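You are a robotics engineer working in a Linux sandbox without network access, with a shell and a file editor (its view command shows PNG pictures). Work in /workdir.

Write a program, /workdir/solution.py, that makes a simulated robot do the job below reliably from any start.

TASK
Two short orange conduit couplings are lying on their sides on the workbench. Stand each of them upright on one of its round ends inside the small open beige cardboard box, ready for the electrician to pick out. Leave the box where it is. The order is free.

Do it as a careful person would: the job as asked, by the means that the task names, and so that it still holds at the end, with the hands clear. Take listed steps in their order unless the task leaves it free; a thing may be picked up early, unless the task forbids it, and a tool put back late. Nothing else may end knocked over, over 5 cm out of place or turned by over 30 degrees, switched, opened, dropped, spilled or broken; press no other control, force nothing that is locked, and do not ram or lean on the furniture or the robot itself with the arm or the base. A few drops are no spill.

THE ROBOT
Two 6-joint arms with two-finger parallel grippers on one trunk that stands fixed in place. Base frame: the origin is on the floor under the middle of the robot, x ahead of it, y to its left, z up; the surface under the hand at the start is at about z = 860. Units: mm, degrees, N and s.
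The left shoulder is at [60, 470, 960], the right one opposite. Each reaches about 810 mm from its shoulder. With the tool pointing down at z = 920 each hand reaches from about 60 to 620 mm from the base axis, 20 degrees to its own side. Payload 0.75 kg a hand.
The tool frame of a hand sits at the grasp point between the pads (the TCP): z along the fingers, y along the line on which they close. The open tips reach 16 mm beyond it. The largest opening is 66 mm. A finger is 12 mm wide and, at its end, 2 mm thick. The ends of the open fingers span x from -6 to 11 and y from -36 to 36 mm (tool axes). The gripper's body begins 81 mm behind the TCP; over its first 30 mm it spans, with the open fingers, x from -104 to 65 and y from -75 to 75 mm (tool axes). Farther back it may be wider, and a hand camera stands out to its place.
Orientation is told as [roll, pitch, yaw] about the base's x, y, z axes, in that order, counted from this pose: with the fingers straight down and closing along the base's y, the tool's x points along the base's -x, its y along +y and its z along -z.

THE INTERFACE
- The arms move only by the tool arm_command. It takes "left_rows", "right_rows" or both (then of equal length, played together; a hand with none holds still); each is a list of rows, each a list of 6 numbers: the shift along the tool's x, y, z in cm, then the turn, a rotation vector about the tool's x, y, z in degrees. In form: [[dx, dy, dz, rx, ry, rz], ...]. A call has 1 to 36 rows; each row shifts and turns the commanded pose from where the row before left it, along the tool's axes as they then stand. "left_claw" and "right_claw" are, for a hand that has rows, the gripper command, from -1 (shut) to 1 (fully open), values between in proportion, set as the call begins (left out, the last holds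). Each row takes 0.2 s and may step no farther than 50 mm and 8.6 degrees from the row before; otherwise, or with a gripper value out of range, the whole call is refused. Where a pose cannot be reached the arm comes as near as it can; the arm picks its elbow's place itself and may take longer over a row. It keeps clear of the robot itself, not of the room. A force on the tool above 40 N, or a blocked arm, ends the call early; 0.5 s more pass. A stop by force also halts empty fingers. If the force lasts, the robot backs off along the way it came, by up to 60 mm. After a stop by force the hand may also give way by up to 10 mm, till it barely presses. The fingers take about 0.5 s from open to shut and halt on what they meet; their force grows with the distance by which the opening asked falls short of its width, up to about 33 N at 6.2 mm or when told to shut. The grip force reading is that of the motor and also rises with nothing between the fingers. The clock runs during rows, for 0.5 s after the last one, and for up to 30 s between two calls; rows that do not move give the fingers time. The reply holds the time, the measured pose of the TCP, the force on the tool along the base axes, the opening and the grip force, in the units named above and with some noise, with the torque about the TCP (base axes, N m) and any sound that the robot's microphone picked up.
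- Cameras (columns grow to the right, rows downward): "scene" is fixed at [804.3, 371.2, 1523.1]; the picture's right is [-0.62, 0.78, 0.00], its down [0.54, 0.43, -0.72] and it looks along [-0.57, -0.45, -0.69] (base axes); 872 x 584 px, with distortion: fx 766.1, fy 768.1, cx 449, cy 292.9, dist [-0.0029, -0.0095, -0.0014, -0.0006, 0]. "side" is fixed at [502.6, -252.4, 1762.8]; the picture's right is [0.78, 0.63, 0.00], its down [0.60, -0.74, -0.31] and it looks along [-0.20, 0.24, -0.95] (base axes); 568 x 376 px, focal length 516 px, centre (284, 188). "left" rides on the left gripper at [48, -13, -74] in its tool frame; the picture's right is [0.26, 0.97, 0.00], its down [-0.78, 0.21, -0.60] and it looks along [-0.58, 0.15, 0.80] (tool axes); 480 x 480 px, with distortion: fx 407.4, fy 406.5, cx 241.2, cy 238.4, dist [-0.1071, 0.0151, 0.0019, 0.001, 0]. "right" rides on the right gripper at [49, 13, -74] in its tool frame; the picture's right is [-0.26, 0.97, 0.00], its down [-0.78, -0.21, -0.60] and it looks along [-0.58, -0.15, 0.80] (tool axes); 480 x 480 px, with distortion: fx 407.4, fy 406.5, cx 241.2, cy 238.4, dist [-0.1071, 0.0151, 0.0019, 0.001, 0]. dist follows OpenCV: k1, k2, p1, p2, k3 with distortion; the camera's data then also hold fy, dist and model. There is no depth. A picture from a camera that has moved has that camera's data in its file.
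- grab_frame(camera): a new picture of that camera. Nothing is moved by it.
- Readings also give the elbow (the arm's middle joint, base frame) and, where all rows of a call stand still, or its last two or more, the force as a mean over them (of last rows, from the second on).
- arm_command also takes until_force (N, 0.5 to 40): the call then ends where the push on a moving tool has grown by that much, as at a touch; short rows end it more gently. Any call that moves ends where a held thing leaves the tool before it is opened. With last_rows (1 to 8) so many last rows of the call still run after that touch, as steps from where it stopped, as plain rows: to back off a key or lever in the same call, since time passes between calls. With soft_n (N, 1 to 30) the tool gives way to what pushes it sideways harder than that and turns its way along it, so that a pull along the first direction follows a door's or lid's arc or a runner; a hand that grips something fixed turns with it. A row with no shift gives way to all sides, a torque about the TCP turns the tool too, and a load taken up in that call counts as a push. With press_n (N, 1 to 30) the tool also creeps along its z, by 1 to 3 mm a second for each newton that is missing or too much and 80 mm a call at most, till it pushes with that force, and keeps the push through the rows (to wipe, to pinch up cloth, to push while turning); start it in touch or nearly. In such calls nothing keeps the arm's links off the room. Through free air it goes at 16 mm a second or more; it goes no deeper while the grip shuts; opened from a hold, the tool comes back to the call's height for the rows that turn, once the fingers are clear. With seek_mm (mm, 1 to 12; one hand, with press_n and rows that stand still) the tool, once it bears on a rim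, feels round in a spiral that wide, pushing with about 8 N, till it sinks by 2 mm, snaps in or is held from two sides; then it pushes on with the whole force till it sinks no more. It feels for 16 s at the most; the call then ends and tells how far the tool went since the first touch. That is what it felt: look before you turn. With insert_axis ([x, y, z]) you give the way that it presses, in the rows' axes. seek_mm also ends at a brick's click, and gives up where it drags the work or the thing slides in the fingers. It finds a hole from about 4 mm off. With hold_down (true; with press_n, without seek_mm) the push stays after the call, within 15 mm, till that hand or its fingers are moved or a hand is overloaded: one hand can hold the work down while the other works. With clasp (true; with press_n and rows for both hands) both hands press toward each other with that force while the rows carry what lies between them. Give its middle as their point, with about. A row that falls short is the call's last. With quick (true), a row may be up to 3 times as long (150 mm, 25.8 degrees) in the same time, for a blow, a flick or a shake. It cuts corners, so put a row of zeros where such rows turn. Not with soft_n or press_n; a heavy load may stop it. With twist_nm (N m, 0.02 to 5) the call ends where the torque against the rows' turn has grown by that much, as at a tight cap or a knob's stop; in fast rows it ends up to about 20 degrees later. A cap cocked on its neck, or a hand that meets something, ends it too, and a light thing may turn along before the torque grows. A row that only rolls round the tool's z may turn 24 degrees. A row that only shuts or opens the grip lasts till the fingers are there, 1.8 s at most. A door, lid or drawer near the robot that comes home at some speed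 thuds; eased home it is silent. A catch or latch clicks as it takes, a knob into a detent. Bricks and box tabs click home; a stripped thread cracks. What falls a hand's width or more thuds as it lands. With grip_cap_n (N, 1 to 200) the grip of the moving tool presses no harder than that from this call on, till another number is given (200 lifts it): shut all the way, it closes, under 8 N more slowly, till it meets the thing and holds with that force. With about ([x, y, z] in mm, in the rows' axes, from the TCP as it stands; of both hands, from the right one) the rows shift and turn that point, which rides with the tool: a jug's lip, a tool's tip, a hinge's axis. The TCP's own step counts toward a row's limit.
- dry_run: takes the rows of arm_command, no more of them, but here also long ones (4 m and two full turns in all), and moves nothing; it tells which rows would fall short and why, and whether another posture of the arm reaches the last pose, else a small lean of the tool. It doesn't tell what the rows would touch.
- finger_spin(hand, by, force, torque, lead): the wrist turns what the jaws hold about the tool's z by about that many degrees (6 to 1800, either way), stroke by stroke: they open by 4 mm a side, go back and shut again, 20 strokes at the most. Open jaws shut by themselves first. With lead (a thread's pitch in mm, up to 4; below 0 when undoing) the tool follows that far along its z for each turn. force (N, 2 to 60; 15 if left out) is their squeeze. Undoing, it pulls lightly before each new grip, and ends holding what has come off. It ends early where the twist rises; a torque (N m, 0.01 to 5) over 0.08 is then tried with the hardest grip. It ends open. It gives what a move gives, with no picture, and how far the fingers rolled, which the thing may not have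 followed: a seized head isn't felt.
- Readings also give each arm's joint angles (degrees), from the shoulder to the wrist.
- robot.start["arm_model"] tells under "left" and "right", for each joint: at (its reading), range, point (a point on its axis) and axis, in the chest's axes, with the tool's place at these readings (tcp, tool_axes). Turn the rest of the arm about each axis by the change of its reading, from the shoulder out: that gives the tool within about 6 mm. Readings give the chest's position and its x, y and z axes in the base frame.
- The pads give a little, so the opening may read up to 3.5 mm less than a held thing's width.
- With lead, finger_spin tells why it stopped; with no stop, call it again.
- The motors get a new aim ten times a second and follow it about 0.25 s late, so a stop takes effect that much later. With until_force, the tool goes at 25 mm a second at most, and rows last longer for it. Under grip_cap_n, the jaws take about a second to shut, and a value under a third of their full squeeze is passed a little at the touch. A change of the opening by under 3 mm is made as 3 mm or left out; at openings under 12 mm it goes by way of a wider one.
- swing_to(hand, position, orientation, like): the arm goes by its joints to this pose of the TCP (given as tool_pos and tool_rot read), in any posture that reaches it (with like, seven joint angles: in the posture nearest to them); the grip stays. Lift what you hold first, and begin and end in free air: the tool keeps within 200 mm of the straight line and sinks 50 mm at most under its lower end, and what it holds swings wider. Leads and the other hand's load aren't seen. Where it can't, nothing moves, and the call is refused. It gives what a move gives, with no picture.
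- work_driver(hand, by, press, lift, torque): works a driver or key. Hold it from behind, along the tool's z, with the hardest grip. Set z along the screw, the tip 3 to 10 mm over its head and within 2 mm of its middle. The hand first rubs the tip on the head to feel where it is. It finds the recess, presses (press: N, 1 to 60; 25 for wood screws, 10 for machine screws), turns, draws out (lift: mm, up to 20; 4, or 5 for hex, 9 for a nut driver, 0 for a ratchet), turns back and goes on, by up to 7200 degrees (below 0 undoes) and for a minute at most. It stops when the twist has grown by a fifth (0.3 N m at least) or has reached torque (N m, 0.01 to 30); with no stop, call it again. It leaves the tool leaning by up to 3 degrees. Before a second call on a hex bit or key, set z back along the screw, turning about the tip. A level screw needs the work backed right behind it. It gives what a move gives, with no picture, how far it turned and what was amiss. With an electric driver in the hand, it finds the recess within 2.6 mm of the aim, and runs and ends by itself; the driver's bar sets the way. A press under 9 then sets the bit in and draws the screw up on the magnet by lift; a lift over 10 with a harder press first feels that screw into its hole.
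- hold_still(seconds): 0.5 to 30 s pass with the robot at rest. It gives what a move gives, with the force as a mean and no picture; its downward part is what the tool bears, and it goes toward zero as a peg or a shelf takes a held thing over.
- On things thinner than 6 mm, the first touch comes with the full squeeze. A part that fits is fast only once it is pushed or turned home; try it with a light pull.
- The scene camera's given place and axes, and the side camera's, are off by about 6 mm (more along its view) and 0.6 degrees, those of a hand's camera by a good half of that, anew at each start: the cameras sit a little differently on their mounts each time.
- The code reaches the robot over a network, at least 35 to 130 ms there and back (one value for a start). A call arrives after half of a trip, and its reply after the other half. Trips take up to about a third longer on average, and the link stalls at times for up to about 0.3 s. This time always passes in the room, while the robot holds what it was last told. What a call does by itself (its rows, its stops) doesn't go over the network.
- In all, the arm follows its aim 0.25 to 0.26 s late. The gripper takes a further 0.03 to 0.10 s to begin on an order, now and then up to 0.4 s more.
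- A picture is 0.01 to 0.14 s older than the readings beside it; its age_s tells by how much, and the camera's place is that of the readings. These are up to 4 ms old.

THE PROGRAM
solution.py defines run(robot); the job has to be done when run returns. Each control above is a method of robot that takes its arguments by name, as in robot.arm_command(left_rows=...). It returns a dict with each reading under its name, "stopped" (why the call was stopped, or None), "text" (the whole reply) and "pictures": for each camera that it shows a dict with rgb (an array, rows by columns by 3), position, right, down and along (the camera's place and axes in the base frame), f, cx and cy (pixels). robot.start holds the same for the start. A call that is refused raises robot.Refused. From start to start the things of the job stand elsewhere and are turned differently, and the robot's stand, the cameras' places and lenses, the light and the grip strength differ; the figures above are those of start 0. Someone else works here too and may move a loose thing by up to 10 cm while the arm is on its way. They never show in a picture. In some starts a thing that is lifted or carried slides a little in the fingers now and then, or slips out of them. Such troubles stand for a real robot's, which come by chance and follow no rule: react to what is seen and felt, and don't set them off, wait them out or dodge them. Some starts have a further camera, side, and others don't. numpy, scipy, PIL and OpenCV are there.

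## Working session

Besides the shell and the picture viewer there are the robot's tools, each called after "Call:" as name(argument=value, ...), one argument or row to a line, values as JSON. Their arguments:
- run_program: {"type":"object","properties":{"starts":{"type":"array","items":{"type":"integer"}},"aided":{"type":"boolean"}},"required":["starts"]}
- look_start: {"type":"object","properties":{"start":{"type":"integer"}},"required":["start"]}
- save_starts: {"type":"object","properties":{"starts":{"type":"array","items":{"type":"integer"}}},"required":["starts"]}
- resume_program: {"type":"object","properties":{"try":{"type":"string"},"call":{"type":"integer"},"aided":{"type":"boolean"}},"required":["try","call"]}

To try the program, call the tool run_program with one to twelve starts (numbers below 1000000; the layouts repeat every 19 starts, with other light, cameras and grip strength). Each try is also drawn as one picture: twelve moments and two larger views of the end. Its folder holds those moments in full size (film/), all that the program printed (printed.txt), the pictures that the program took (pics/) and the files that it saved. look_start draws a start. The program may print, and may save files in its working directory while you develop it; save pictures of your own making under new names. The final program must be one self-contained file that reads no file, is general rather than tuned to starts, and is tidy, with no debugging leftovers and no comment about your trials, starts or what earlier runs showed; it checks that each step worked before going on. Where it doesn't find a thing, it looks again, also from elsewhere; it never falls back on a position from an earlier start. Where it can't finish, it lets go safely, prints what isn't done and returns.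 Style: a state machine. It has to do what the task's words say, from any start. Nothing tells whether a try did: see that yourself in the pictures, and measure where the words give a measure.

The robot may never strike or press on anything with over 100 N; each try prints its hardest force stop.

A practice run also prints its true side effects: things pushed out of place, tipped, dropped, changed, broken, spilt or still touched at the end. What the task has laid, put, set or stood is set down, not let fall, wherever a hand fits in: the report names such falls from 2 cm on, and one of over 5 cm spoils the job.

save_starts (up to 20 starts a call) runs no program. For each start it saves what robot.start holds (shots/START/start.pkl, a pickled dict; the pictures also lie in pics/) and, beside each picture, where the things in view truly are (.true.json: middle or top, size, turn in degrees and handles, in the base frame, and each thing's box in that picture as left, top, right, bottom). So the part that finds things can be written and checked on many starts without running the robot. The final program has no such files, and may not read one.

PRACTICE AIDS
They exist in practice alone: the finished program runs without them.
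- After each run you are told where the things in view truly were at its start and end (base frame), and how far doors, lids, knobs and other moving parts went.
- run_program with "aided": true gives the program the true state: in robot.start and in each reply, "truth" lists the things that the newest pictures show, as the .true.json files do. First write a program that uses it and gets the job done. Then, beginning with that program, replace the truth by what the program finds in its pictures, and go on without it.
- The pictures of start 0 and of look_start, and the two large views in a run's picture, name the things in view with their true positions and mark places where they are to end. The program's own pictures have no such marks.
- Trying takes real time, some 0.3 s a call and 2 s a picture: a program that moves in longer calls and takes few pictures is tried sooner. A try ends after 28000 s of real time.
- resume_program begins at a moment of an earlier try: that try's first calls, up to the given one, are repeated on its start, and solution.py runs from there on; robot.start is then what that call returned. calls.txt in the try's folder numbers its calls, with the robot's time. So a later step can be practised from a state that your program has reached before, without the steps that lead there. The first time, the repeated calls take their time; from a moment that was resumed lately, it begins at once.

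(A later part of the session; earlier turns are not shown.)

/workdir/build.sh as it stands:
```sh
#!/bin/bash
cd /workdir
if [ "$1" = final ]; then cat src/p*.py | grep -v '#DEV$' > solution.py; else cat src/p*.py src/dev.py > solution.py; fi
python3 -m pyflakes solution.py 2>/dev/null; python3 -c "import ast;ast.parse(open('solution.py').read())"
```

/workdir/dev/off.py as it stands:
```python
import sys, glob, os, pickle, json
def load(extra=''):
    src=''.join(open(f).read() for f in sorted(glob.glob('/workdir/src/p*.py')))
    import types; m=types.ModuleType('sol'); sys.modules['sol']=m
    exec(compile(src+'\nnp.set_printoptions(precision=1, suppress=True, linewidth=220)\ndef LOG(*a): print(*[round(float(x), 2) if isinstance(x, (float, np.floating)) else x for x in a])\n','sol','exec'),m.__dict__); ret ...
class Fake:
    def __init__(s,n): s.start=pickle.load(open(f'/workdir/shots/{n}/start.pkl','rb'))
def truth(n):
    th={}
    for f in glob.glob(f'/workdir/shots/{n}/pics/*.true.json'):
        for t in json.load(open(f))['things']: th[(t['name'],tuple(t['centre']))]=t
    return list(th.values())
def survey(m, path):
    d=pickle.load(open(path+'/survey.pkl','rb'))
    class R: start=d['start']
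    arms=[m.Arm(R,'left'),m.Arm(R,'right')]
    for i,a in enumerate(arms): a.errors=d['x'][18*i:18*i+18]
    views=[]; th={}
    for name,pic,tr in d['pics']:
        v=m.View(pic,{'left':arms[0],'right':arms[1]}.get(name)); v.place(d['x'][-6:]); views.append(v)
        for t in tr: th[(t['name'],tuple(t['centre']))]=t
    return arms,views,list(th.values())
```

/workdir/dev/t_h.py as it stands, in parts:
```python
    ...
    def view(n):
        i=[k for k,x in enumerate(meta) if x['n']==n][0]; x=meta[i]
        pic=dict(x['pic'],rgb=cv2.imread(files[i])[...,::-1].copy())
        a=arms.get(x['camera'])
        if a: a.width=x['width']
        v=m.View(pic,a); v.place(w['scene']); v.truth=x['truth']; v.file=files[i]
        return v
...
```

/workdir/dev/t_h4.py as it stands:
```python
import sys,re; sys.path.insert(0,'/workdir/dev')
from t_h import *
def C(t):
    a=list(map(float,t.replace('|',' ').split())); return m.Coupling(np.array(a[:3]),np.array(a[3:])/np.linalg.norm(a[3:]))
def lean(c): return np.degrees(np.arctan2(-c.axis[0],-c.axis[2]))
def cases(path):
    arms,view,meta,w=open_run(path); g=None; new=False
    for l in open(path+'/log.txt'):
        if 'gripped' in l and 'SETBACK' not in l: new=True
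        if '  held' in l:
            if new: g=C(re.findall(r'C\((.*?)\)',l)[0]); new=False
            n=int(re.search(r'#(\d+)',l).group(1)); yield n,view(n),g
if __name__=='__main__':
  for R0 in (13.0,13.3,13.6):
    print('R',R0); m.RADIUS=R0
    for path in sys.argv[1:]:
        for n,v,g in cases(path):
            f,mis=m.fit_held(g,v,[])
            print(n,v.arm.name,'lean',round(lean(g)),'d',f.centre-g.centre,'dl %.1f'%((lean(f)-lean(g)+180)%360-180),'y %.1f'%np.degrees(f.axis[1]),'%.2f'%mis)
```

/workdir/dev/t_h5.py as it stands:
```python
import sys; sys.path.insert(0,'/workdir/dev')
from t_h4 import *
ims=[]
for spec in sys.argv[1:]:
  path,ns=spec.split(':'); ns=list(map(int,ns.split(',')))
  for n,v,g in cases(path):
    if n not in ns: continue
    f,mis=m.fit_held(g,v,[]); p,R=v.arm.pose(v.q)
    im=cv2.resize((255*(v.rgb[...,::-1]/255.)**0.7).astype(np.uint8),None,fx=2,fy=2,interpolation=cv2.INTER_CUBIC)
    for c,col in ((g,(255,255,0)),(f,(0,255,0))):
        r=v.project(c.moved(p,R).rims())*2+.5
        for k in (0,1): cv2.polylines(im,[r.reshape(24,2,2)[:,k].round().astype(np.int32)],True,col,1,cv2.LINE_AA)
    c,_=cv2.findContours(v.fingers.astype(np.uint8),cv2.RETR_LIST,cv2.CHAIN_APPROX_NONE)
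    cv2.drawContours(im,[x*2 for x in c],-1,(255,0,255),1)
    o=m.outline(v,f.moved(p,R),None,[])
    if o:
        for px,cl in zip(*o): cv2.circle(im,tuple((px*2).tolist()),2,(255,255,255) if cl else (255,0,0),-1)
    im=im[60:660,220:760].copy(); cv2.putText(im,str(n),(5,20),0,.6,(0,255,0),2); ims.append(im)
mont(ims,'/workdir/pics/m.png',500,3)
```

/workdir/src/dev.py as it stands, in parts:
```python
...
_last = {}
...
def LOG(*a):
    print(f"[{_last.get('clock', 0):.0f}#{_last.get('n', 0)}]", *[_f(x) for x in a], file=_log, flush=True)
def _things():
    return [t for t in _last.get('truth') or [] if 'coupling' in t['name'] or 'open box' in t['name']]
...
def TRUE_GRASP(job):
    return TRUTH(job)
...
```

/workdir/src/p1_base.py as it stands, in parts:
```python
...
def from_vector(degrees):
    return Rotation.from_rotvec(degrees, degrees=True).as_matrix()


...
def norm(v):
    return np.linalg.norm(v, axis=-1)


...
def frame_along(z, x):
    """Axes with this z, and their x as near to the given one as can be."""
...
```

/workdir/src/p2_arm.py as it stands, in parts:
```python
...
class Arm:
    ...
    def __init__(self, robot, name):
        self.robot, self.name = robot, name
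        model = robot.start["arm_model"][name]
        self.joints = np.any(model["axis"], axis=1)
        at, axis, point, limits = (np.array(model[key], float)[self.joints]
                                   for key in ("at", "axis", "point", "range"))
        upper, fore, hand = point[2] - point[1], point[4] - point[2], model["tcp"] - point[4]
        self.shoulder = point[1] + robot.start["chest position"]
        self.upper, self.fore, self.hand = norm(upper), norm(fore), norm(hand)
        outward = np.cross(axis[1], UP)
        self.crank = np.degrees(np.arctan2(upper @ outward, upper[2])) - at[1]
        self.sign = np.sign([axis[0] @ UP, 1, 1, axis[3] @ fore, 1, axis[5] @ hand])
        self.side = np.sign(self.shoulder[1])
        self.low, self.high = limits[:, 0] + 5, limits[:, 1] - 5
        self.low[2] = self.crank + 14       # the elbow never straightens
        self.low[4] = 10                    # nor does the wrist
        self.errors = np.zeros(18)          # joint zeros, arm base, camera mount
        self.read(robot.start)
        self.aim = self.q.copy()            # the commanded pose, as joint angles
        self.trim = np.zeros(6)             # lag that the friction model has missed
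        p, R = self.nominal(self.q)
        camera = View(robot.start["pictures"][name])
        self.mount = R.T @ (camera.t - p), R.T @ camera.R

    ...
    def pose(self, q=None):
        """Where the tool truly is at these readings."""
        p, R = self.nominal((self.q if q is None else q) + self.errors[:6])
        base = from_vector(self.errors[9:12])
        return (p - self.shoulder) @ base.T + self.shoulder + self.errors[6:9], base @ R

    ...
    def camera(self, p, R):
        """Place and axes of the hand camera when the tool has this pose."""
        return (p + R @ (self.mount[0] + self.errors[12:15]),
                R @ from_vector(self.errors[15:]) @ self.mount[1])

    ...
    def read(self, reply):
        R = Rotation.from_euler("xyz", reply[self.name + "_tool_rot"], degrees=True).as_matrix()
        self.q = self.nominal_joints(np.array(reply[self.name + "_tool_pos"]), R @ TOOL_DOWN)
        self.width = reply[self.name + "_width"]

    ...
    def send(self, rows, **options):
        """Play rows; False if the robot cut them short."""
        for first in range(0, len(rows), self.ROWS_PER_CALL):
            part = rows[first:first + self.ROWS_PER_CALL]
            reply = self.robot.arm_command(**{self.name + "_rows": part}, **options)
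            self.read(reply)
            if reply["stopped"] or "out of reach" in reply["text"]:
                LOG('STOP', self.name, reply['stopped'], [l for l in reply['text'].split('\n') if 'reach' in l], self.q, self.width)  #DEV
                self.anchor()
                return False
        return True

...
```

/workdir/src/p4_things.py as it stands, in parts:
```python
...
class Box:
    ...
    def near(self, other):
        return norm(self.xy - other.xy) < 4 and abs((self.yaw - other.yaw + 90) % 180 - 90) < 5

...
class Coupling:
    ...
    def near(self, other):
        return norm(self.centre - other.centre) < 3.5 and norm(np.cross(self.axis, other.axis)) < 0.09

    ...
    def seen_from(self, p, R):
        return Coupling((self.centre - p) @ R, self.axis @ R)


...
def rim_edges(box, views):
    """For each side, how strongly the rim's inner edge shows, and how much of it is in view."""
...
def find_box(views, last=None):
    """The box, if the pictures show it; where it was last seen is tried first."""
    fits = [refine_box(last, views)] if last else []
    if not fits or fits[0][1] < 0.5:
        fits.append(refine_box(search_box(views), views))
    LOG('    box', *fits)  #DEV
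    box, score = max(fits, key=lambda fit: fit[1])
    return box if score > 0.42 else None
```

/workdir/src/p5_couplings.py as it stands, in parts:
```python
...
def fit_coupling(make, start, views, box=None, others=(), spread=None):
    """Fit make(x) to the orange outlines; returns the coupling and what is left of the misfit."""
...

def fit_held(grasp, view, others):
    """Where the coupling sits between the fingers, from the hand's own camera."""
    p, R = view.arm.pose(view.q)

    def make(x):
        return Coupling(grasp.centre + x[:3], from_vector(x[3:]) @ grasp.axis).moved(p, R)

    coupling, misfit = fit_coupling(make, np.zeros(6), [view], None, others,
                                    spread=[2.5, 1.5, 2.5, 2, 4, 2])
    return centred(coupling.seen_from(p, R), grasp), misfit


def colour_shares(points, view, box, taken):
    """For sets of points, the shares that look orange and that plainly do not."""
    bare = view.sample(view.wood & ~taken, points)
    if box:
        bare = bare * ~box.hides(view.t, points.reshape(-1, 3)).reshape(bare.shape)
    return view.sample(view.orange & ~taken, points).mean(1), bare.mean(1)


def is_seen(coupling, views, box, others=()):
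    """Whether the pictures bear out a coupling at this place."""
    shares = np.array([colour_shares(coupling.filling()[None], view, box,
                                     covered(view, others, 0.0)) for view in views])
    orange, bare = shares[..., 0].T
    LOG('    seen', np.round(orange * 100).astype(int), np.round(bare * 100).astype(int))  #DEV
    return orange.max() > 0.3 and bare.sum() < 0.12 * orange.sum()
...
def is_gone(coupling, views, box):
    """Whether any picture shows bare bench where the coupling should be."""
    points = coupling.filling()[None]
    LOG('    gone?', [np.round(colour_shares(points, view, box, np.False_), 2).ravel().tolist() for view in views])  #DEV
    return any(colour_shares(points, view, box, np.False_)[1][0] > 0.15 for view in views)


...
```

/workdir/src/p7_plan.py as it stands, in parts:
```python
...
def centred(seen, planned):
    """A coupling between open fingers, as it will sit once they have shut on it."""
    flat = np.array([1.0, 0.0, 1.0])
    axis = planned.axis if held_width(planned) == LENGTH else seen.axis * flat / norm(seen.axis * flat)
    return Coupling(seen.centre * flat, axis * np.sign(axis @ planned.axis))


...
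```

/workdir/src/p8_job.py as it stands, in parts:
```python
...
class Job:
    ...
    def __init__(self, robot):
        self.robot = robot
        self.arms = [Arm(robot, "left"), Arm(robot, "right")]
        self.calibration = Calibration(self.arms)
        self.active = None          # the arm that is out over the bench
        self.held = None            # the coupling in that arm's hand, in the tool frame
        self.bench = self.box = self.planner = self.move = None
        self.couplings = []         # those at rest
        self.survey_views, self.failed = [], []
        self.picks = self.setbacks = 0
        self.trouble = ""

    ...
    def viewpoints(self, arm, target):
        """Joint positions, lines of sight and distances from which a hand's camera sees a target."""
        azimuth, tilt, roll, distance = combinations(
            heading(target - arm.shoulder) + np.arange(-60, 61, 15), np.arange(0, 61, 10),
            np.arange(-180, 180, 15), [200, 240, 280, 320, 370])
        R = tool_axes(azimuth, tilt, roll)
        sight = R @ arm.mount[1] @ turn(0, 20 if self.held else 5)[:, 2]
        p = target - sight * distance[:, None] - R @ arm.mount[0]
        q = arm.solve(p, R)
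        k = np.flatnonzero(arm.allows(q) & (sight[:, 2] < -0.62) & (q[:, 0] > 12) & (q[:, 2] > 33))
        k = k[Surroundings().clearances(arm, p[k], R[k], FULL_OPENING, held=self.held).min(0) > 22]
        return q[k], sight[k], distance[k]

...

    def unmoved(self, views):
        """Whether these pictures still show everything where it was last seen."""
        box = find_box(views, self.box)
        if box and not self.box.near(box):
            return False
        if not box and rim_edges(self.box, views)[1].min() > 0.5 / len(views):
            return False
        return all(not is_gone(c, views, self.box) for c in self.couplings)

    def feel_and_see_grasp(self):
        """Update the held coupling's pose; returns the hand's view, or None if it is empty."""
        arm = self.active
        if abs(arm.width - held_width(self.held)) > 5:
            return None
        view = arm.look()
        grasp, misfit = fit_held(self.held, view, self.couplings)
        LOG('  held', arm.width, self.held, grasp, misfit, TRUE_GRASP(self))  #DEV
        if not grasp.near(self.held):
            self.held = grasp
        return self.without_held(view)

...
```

```bash
cd /workdir && python3 - <<'E'
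p='src/p2_arm.py'; s=open(p).read()
s=s.replace("self.low[2] = self.crank + 14       #","self.low[2] = self.crank + 29       #")
s=s.replace("""            self.read(reply)
            if reply["stopped"]""","""            self.read(reply)
            FORCE(self, reply)  #DEV
            if reply["stopped"]""")
open(p,'w').write(s)
p='src/p4_things.py'; s=open(p).read()
s=s.replace("""    box, score = max(fits, key=lambda fit: fit[1])
    return box if score > 0.42 else None""","""    box, score = max(fits, key=lambda fit: fit[1])
    return box if score > (0.3 if last and box.near(last) else 0.42) else None""")
open(p,'w').write(s)
p='src/p8_job.py'; s=open(p).read()
s=s.replace("(q[:, 2] > 33))","(q[:, 2] > 48))")
a=s.index("    def unmoved("); b=s.index("    def feel_and_see_grasp")
s=s[:a]+'''    def unmoved(self, views):
        """Whether these pictures still show everything where it was last seen."""
        box = find_box(views, self.box)
        hidden = rim_edges(self.box, views)[1].min() < 0.5 / len(views)
        moved = (not self.box.near(box) if box else not hidden) or any(
            is_gone(coupling, views, self.box) for coupling in self.couplings)
        if moved and self.doubted:      # a doubt that a closer look has dispelled does not count twice
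            box, couplings = self.doubted
            moved = not (box.near(self.box) and len(couplings) == len(self.couplings)
                         and all(any(a.near(b) for b in couplings) for a in self.couplings))
            LOG('  doubt', moved)  #DEV
        self.doubted = (self.box, list(self.couplings)) if moved else None
        return not moved

'''+s[b:]
s=s.replace("self.bench = self.box = self.planner = self.move = None","self.bench = self.box = self.planner = self.move = self.doubted = None")
open(p,'w').write(s)
p='src/dev.py'; s=open(p).read()
s=s.replace("def _things():","""_forces = open('forces.txt', 'w')
def FORCE(arm, reply):
    print(_last.get('n', 0), arm.name, *arm.q.round(1), *reply[arm.name + '_contact_force'], int(bool(reply['stopped'])), file=_forces, flush=True)
def _things():""")
open(p,'w').write(s)
E
sed -i 's/^def LOG(\*a): print/def FORCE(*a): pass\\ndef LOG(*a): print/' dev/off.py; ./build.sh
for x in "13 59" "13 165" "11 54" "11 120" "8 202"; do set -- $x; echo "== $x"; grep "held\|gripped\|  down" runs/010_start$1/log.txt | awk -v n=$2 '{split($1,a,"#"); k=a[2]+0; if (k>n-12 && k<n+12) print}' | cut -c1-230; done
```

```text
== 13 59
[121#57]   gripped 25.4 C(-4.6 -0.0 14.0|-0.78 0.00 0.63)
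[122#59]   held 25.4 C(-4.6 -0.0 14.0|0.78 -0.00 -0.63) C(-6.0 -0.0 17.0|0.67 0.00 -0.74) 1.56 c[485, 73, 918] y-177.0 t4 s[363, 135, 885] y-90.0 t0 c[505, 230, 873] y-133.0 t0
[126#61]   held 25.4 C(-6.0 -0.0 17.0|0.67 0.00 -0.74) C(-5.9 0.0 13.8|0.72 -0.00 -0.69) 1.05 c[477, 129, 924] y-120.0 t85 s[363, 135, 885] y-90.0 t0 c[505, 230, 873] y-133.0 t0
== 13 165
[269#160]   gripped 26.0 C(2.7 0.2 23.6|0.00 0.00 -1.00)
[271#162]   held 26.0 C(2.7 0.0 23.6|0.00 0.00 -1.00) C(3.7 0.0 22.5|-0.00 -0.00 -1.00) 0.1 c[362, 119, 887] y129.0 t90 s[362, 135, 885] y-91.0 t0 c[476, 141, 927] y-53.0 t90
[274#164]   held 26.0 C(2.7 0.0 23.6|0.00 0.00 -1.00) C(5.8 0.0 19.0|0.03 0.00 -1.00) 0.32 c[362, 119, 887] y129.0 t90 s[362, 135, 885] y-91.0 t0 c[362, 156, 949] y85.0 t90
[274#166]   held 26.0 C(5.8 0.0 19.0|0.03 0.00 -1.00) C(6.7 -0.0 17.4|0.06 -0.00 -1.00) 0.19 c[362, 119, 887] y129.0 t90 s[362, 135, 885] y-91.0 t0 c[362, 156, 949] y85.0 t90
[275#168]   held 26.0 C(5.8 0.0 19.0|0.03 0.00 -1.00) C(7.0 -0.0 16.5|0.06 -0.00 -1.00) 0.18 c[362, 119, 887] y129.0 t90 s[362, 135, 885] y-91.0 t0 c[362, 153, 945] y89.0 t88
[282#175]   down c[363, 119, 886] y82.0 t90 s[362, 134, 885] y-91.0 t0 c[363, 155, 886] y-98.0 t90
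== 11 54
[110#49]   gripped 25.5 C(-5.5 0.6 19.1|0.65 -0.00 -0.76)
[112#51]   held 25.5 C(-5.5 0.0 19.1|0.65 -0.00 -0.76) C(-8.8 -0.0 18.0|0.66 -0.00 -0.75) 1.06 c[395, -196, 873] y30.0 t0 s[531, 1, 885] y-58.0 t0 c[484, 156, 917] y55.0 t0
[117#53]   held 25.3 C(-5.5 0.0 19.1|0.65 -0.00 -0.76) C(-9.0 -0.0 17.9|0.60 -0.00 -0.80) 0.12 c[395, -196, 873] y30.0 t0 s[531, 1, 885] y-58.0 t0 c[555, -8, 942] y130.0 t92
[117#55]   held 25.3 C(-9.0 -0.0 17.9|0.60 -0.00 -0.80) C(-9.2 -0.0 18.1|0.61 0.00 -0.79) 0.06 c[395, -196, 873] y30.0 t0 s[531, 1, 885] y-58.0 t0 c[555, -8, 942] y130.0 t92
[129#58]   held 25.3 C(-9.0 -0.0 17.9|0.60 -0.00 -0.80) C(-9.5 -0.0 19.5|0.60 0.00 -0.80) 0.2 c[395, -196, 873] y30.0 t0 s[531, 1, 885] y-58.0 t0 c[434, 4, 924] y-35.0 t89
[136#64]   down c[395, -196, 873] y30.0 t0 s[531, 1, 885] y-58.0 t0 c[434, 3, 883] y-29.0 t89
== 11 120
[224#114]   gripped 25.7 C(9.9 0.6 12.1|0.83 -0.00 0.56)
[226#116]   held 25.5 C(9.9 0.0 12.1|-0.83 0.00 -0.56) C(10.6 -0.0 11.9|-0.81 -0.00 -0.59) 0.08 c[396, -194, 919] y29.0 t4 s[531, 1, 885] y-58.0 t0 c[543, 15, 887] y-64.0 t90
[235#119]   held 25.5 C(9.9 0.0 12.1|-0.83 0.00 -0.56) C(10.4 -0.0 11.6|-0.77 -0.00 -0.64) 0.14 c[422, -102, 923] y-46.0 t97 s[531, 1, 885] y-58.0 t0 c[543, 15, 887] y-64.0 t90
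[235#121]   held 25.5 C(10.4 -0.0 11.6|-0.77 -0.00 -0.64) C(10.4 -0.0 12.0|-0.75 -0.00 -0.66) 0.12 c[422, -102, 923] y-46.0 t97 s[531, 1, 885] y-58.0 t0 c[543, 15, 887] y-64.0 t90
[238#123]   held 25.5 C(10.4 -0.0 11.6|-0.77 -0.00 -0.64) C(10.5 -0.0 12.2|-0.75 -0.00 -0.66) 0.22 c[434, 5, 925] y-6.0 t92 s[531, 1, 885] y-58.0 t0 c[543, 15, 887] y-64.0 t90
[245#130]   down c[435, 5, 883] y0.0 t92 s[531, 1, 885] y-58.0 t0 c[543, 15, 887] y-64.0 t90
== 8 202
[340#197]   gripped 26.0 C(3.5 2.0 22.8|-0.00 -0.00 -1.00)
[342#199]   held 26.0 C(3.5 0.0 22.8|-0.00 -0.00 -1.00) C(4.4 -0.0 22.5|0.01 -0.00 -1.00) 0.07 c[320, -148, 887] y-79.0 t90 s[329, -160, 885] y130.0 t0 c[409, -86, 927] y-51.0 t90
[347#201]   held 26.0 C(3.5 0.0 22.8|-0.00 -0.00 -1.00) C(6.7 -0.0 19.1|0.04 -0.00 -1.00) 0.15 c[320, -148, 887] y-79.0 t90 s[329, -160, 885] y130.0 t0 c[346, -177, 950] y155.0 t90
[347#203]   held 26.0 C(6.7 -0.0 19.1|0.04 -0.00 -1.00) C(7.3 0.0 18.0|0.06 -0.00 -1.00) 0.07 c[320, -148, 887] y-79.0 t90 s[329, -160, 885] y130.0 t0 c[346, -177, 950] y149.0 t90
[348#205]   held 26.0 C(6.7 -0.0 19.1|0.04 -0.00 -1.00) C(7.6 0.0 17.4|0.05 -0.00 -1.00) 0.08 c[320, -148, 887] y-79.0 t90 s[329, -160, 885] y130.0 t0 c[343, -175, 943] y127.0 t87
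[354#211]   down c[321, -148, 886] y-24.0 t90 s[329, -159, 885] y130.0 t0 c[344, -175, 886] y-12.0 t90
```

```bash
cd /workdir && python3 dev/t_h5.py runs/010_start13:59,162,164 runs/010_start8:199,201 runs/010_start11:51
```

```text
(no output)
```

View /workdir/pics/m.png

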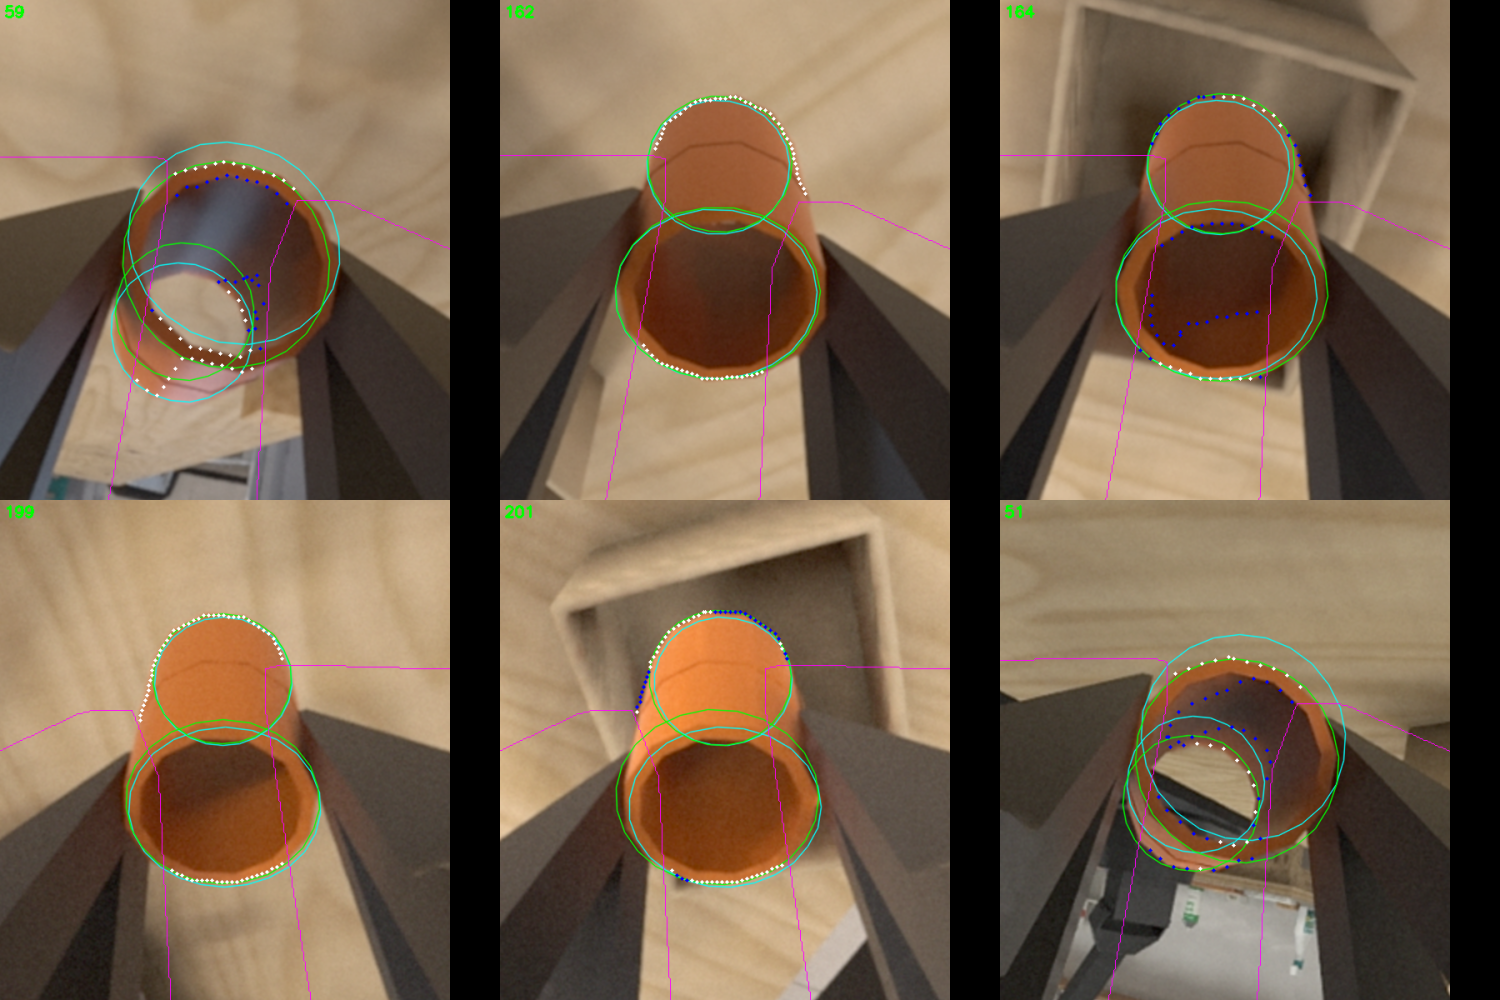

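```bash
cd /workdir && python3 - <<'E'
p='src/p5_couplings.py'; s=open(p).read()
a=s.index("def fit_held("); b=s.index("def colour_shares")
s=s[:a]+'''def fit_held(grasp, view, others):
    """Where the coupling sits between the fingers, from the hand's own camera.

    Its distance and lean show less well than its place in the picture, so small
    changes of these two are not believed.
    """
    p, R = view.arm.pose(view.q)
    sight = (grasp.centre - view.arm.mount[0]) * [1, 0, 1]
    axes = frame_along(sight / norm(sight), [1.0, 0.0, 0.0])

    def make(x):
        return Coupling(grasp.centre + axes @ x[:3], from_vector(x[3:]) @ grasp.axis).moved(p, R)

    def fit(depth, lean):
        coupling = fit_coupling(make, np.zeros(6), [view], None, others,
                                spread=[4, 1.5, depth, 2, lean, 2])[0]
        return centred(coupling.seen_from(p, R), grasp)

    free = fit(4.0, 6.0)
    deeper = abs((free.centre - grasp.centre) @ axes[:, 2]) > 7.5
    turned = norm(np.cross(free.axis, grasp.axis)) > 0.08
    LOG('    free', free, deeper, turned)  #DEV
    return fit(4.0 if deeper else 0.15, 6.0 if turned else 0.3)


'''+s[b:]
open(p,'w').write(s)
p='src/p8_job.py'; s=open(p).read()
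s=s.replace("""        grasp, misfit = fit_held(self.held, view, self.couplings)
        LOG('  held', arm.width, self.held, grasp, misfit, TRUE_GRASP(self))  #DEV
        if not grasp.near(self.held):
            self.held = grasp
""","""        before = self.held  #DEV
        self.held = fit_held(self.held, view, self.couplings)
        LOG('  held', arm.width, before, self.held, self.held.moved(*arm.pose()), TRUE_GRASP(self))  #DEV
""")
open(p,'w').write(s)
E
sed -i 's/f,mis=m.fit_held(g,v,\[\])/f,mis=m.fit_held(g,v,[]),0/; s/for R0 in (13.0,13.3,13.6)/for R0 in (13.0,)/' dev/t_h4.py dev/t_h5.py
python3 dev/t_h4.py runs/010_start13 runs/010_start11 runs/009_start5 | grep -v free; ./build.sh
```

```text
R 13.0
59 left lean -51 d [-0.   0.   0.1] dl 9.6 y 0.0 0.00
61 left lean -51 d [-1.9  0.  -1. ] dl 0.5 y 0.0 0.00
97 left lean 0 d [-0.5  0.  -0.2] dl -0.2 y -0.0 0.00
99 left lean 0 d [1.3 0.  0.6] dl 0.1 y 0.0 0.00
132 left lean 56 d [1.3 0.  0.4] dl 0.2 y 0.0 0.00
134 left lean 56 d [1.2 0.  0.4] dl 0.2 y 0.0 0.00
162 left lean 0 d [ 0.3  0.  -0. ] dl 0.6 y 0.0 0.00
164 left lean 0 d [0.5 0.  0.1] dl 0.5 y 0.0 0.00
166 left lean 0 d [0.5 0.  0.1] dl 0.5 y 0.0 0.00
168 left lean 0 d [0.7 0.  0.2] dl 0.4 y 0.0 0.00
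51 left lean -41 d [-2.9 -0.  -1.7] dl -0.1 y -0.0 0.00
53 left lean -41 d [-4.1  0.  -2.3] dl 0.1 y -0.0 0.00
55 left lean -41 d [-4.1 -0.  -2.4] dl 0.1 y -0.0 0.00
58 left lean -41 d [-3.6  0.  -1.9] dl 0.5 y -0.0 0.00
86 right lean 36 d [-1.1  0.  -0.5] dl 0.0 y -0.0 0.00
88 right lean 36 d [-1.   0.  -0.5] dl 0.0 y 0.0 0.00
116 right lean 56 d [ 0.6 -0.   0.3] dl -0.1 y -0.0 0.00
119 right lean 56 d [ 0.2 -0.   0.1] dl -1.0 y -0.0 0.00
121 right lean 56 d [ 0.2 -0.   0.1] dl -1.1 y -0.0 0.00
123 right lean 56 d [ 0.5 -0.   0.3] dl -6.9 y -0.0 0.00
151 right lean 26 d [0.5 0.  0.1] dl 0.0 y -0.0 0.00
153 right lean 26 d [ 13.9   0.  -18.3] dl -0.0 y -0.0 0.00
47 right lean 90 d [-0.8  0.  -0.6] dl -0.0 y 0.0 0.00
49 right lean 90 d [-0.7  0.  -0.5] dl -0.0 y 0.0 0.00
84 left lean -36 d [-3.   0.  -1.6] dl 0.0 y -0.0 0.00
86 left lean -36 d [-4.   0.  -2.3] dl 0.2 y -0.0 0.00
97 left lean -36 d [-3.6  0.  -2.1] dl 0.2 y -0.0 0.00
99 left lean -36 d [-4.   0.  -2.3] dl 0.1 y -0.0 0.00
129 left lean 51 d [1.3 0.  0.6] dl 0.0 y 0.0 0.00
131 left lean 51 d [2.3 0.  0.9] dl -0.2 y 0.0 0.00
158 left lean 0 d [-3.6  0.  -1.7] dl 10.4 y 0.0 0.00
160 left lean 0 d [-0.4  0.  -0.2] dl -0.0 y 0.0 0.00
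```

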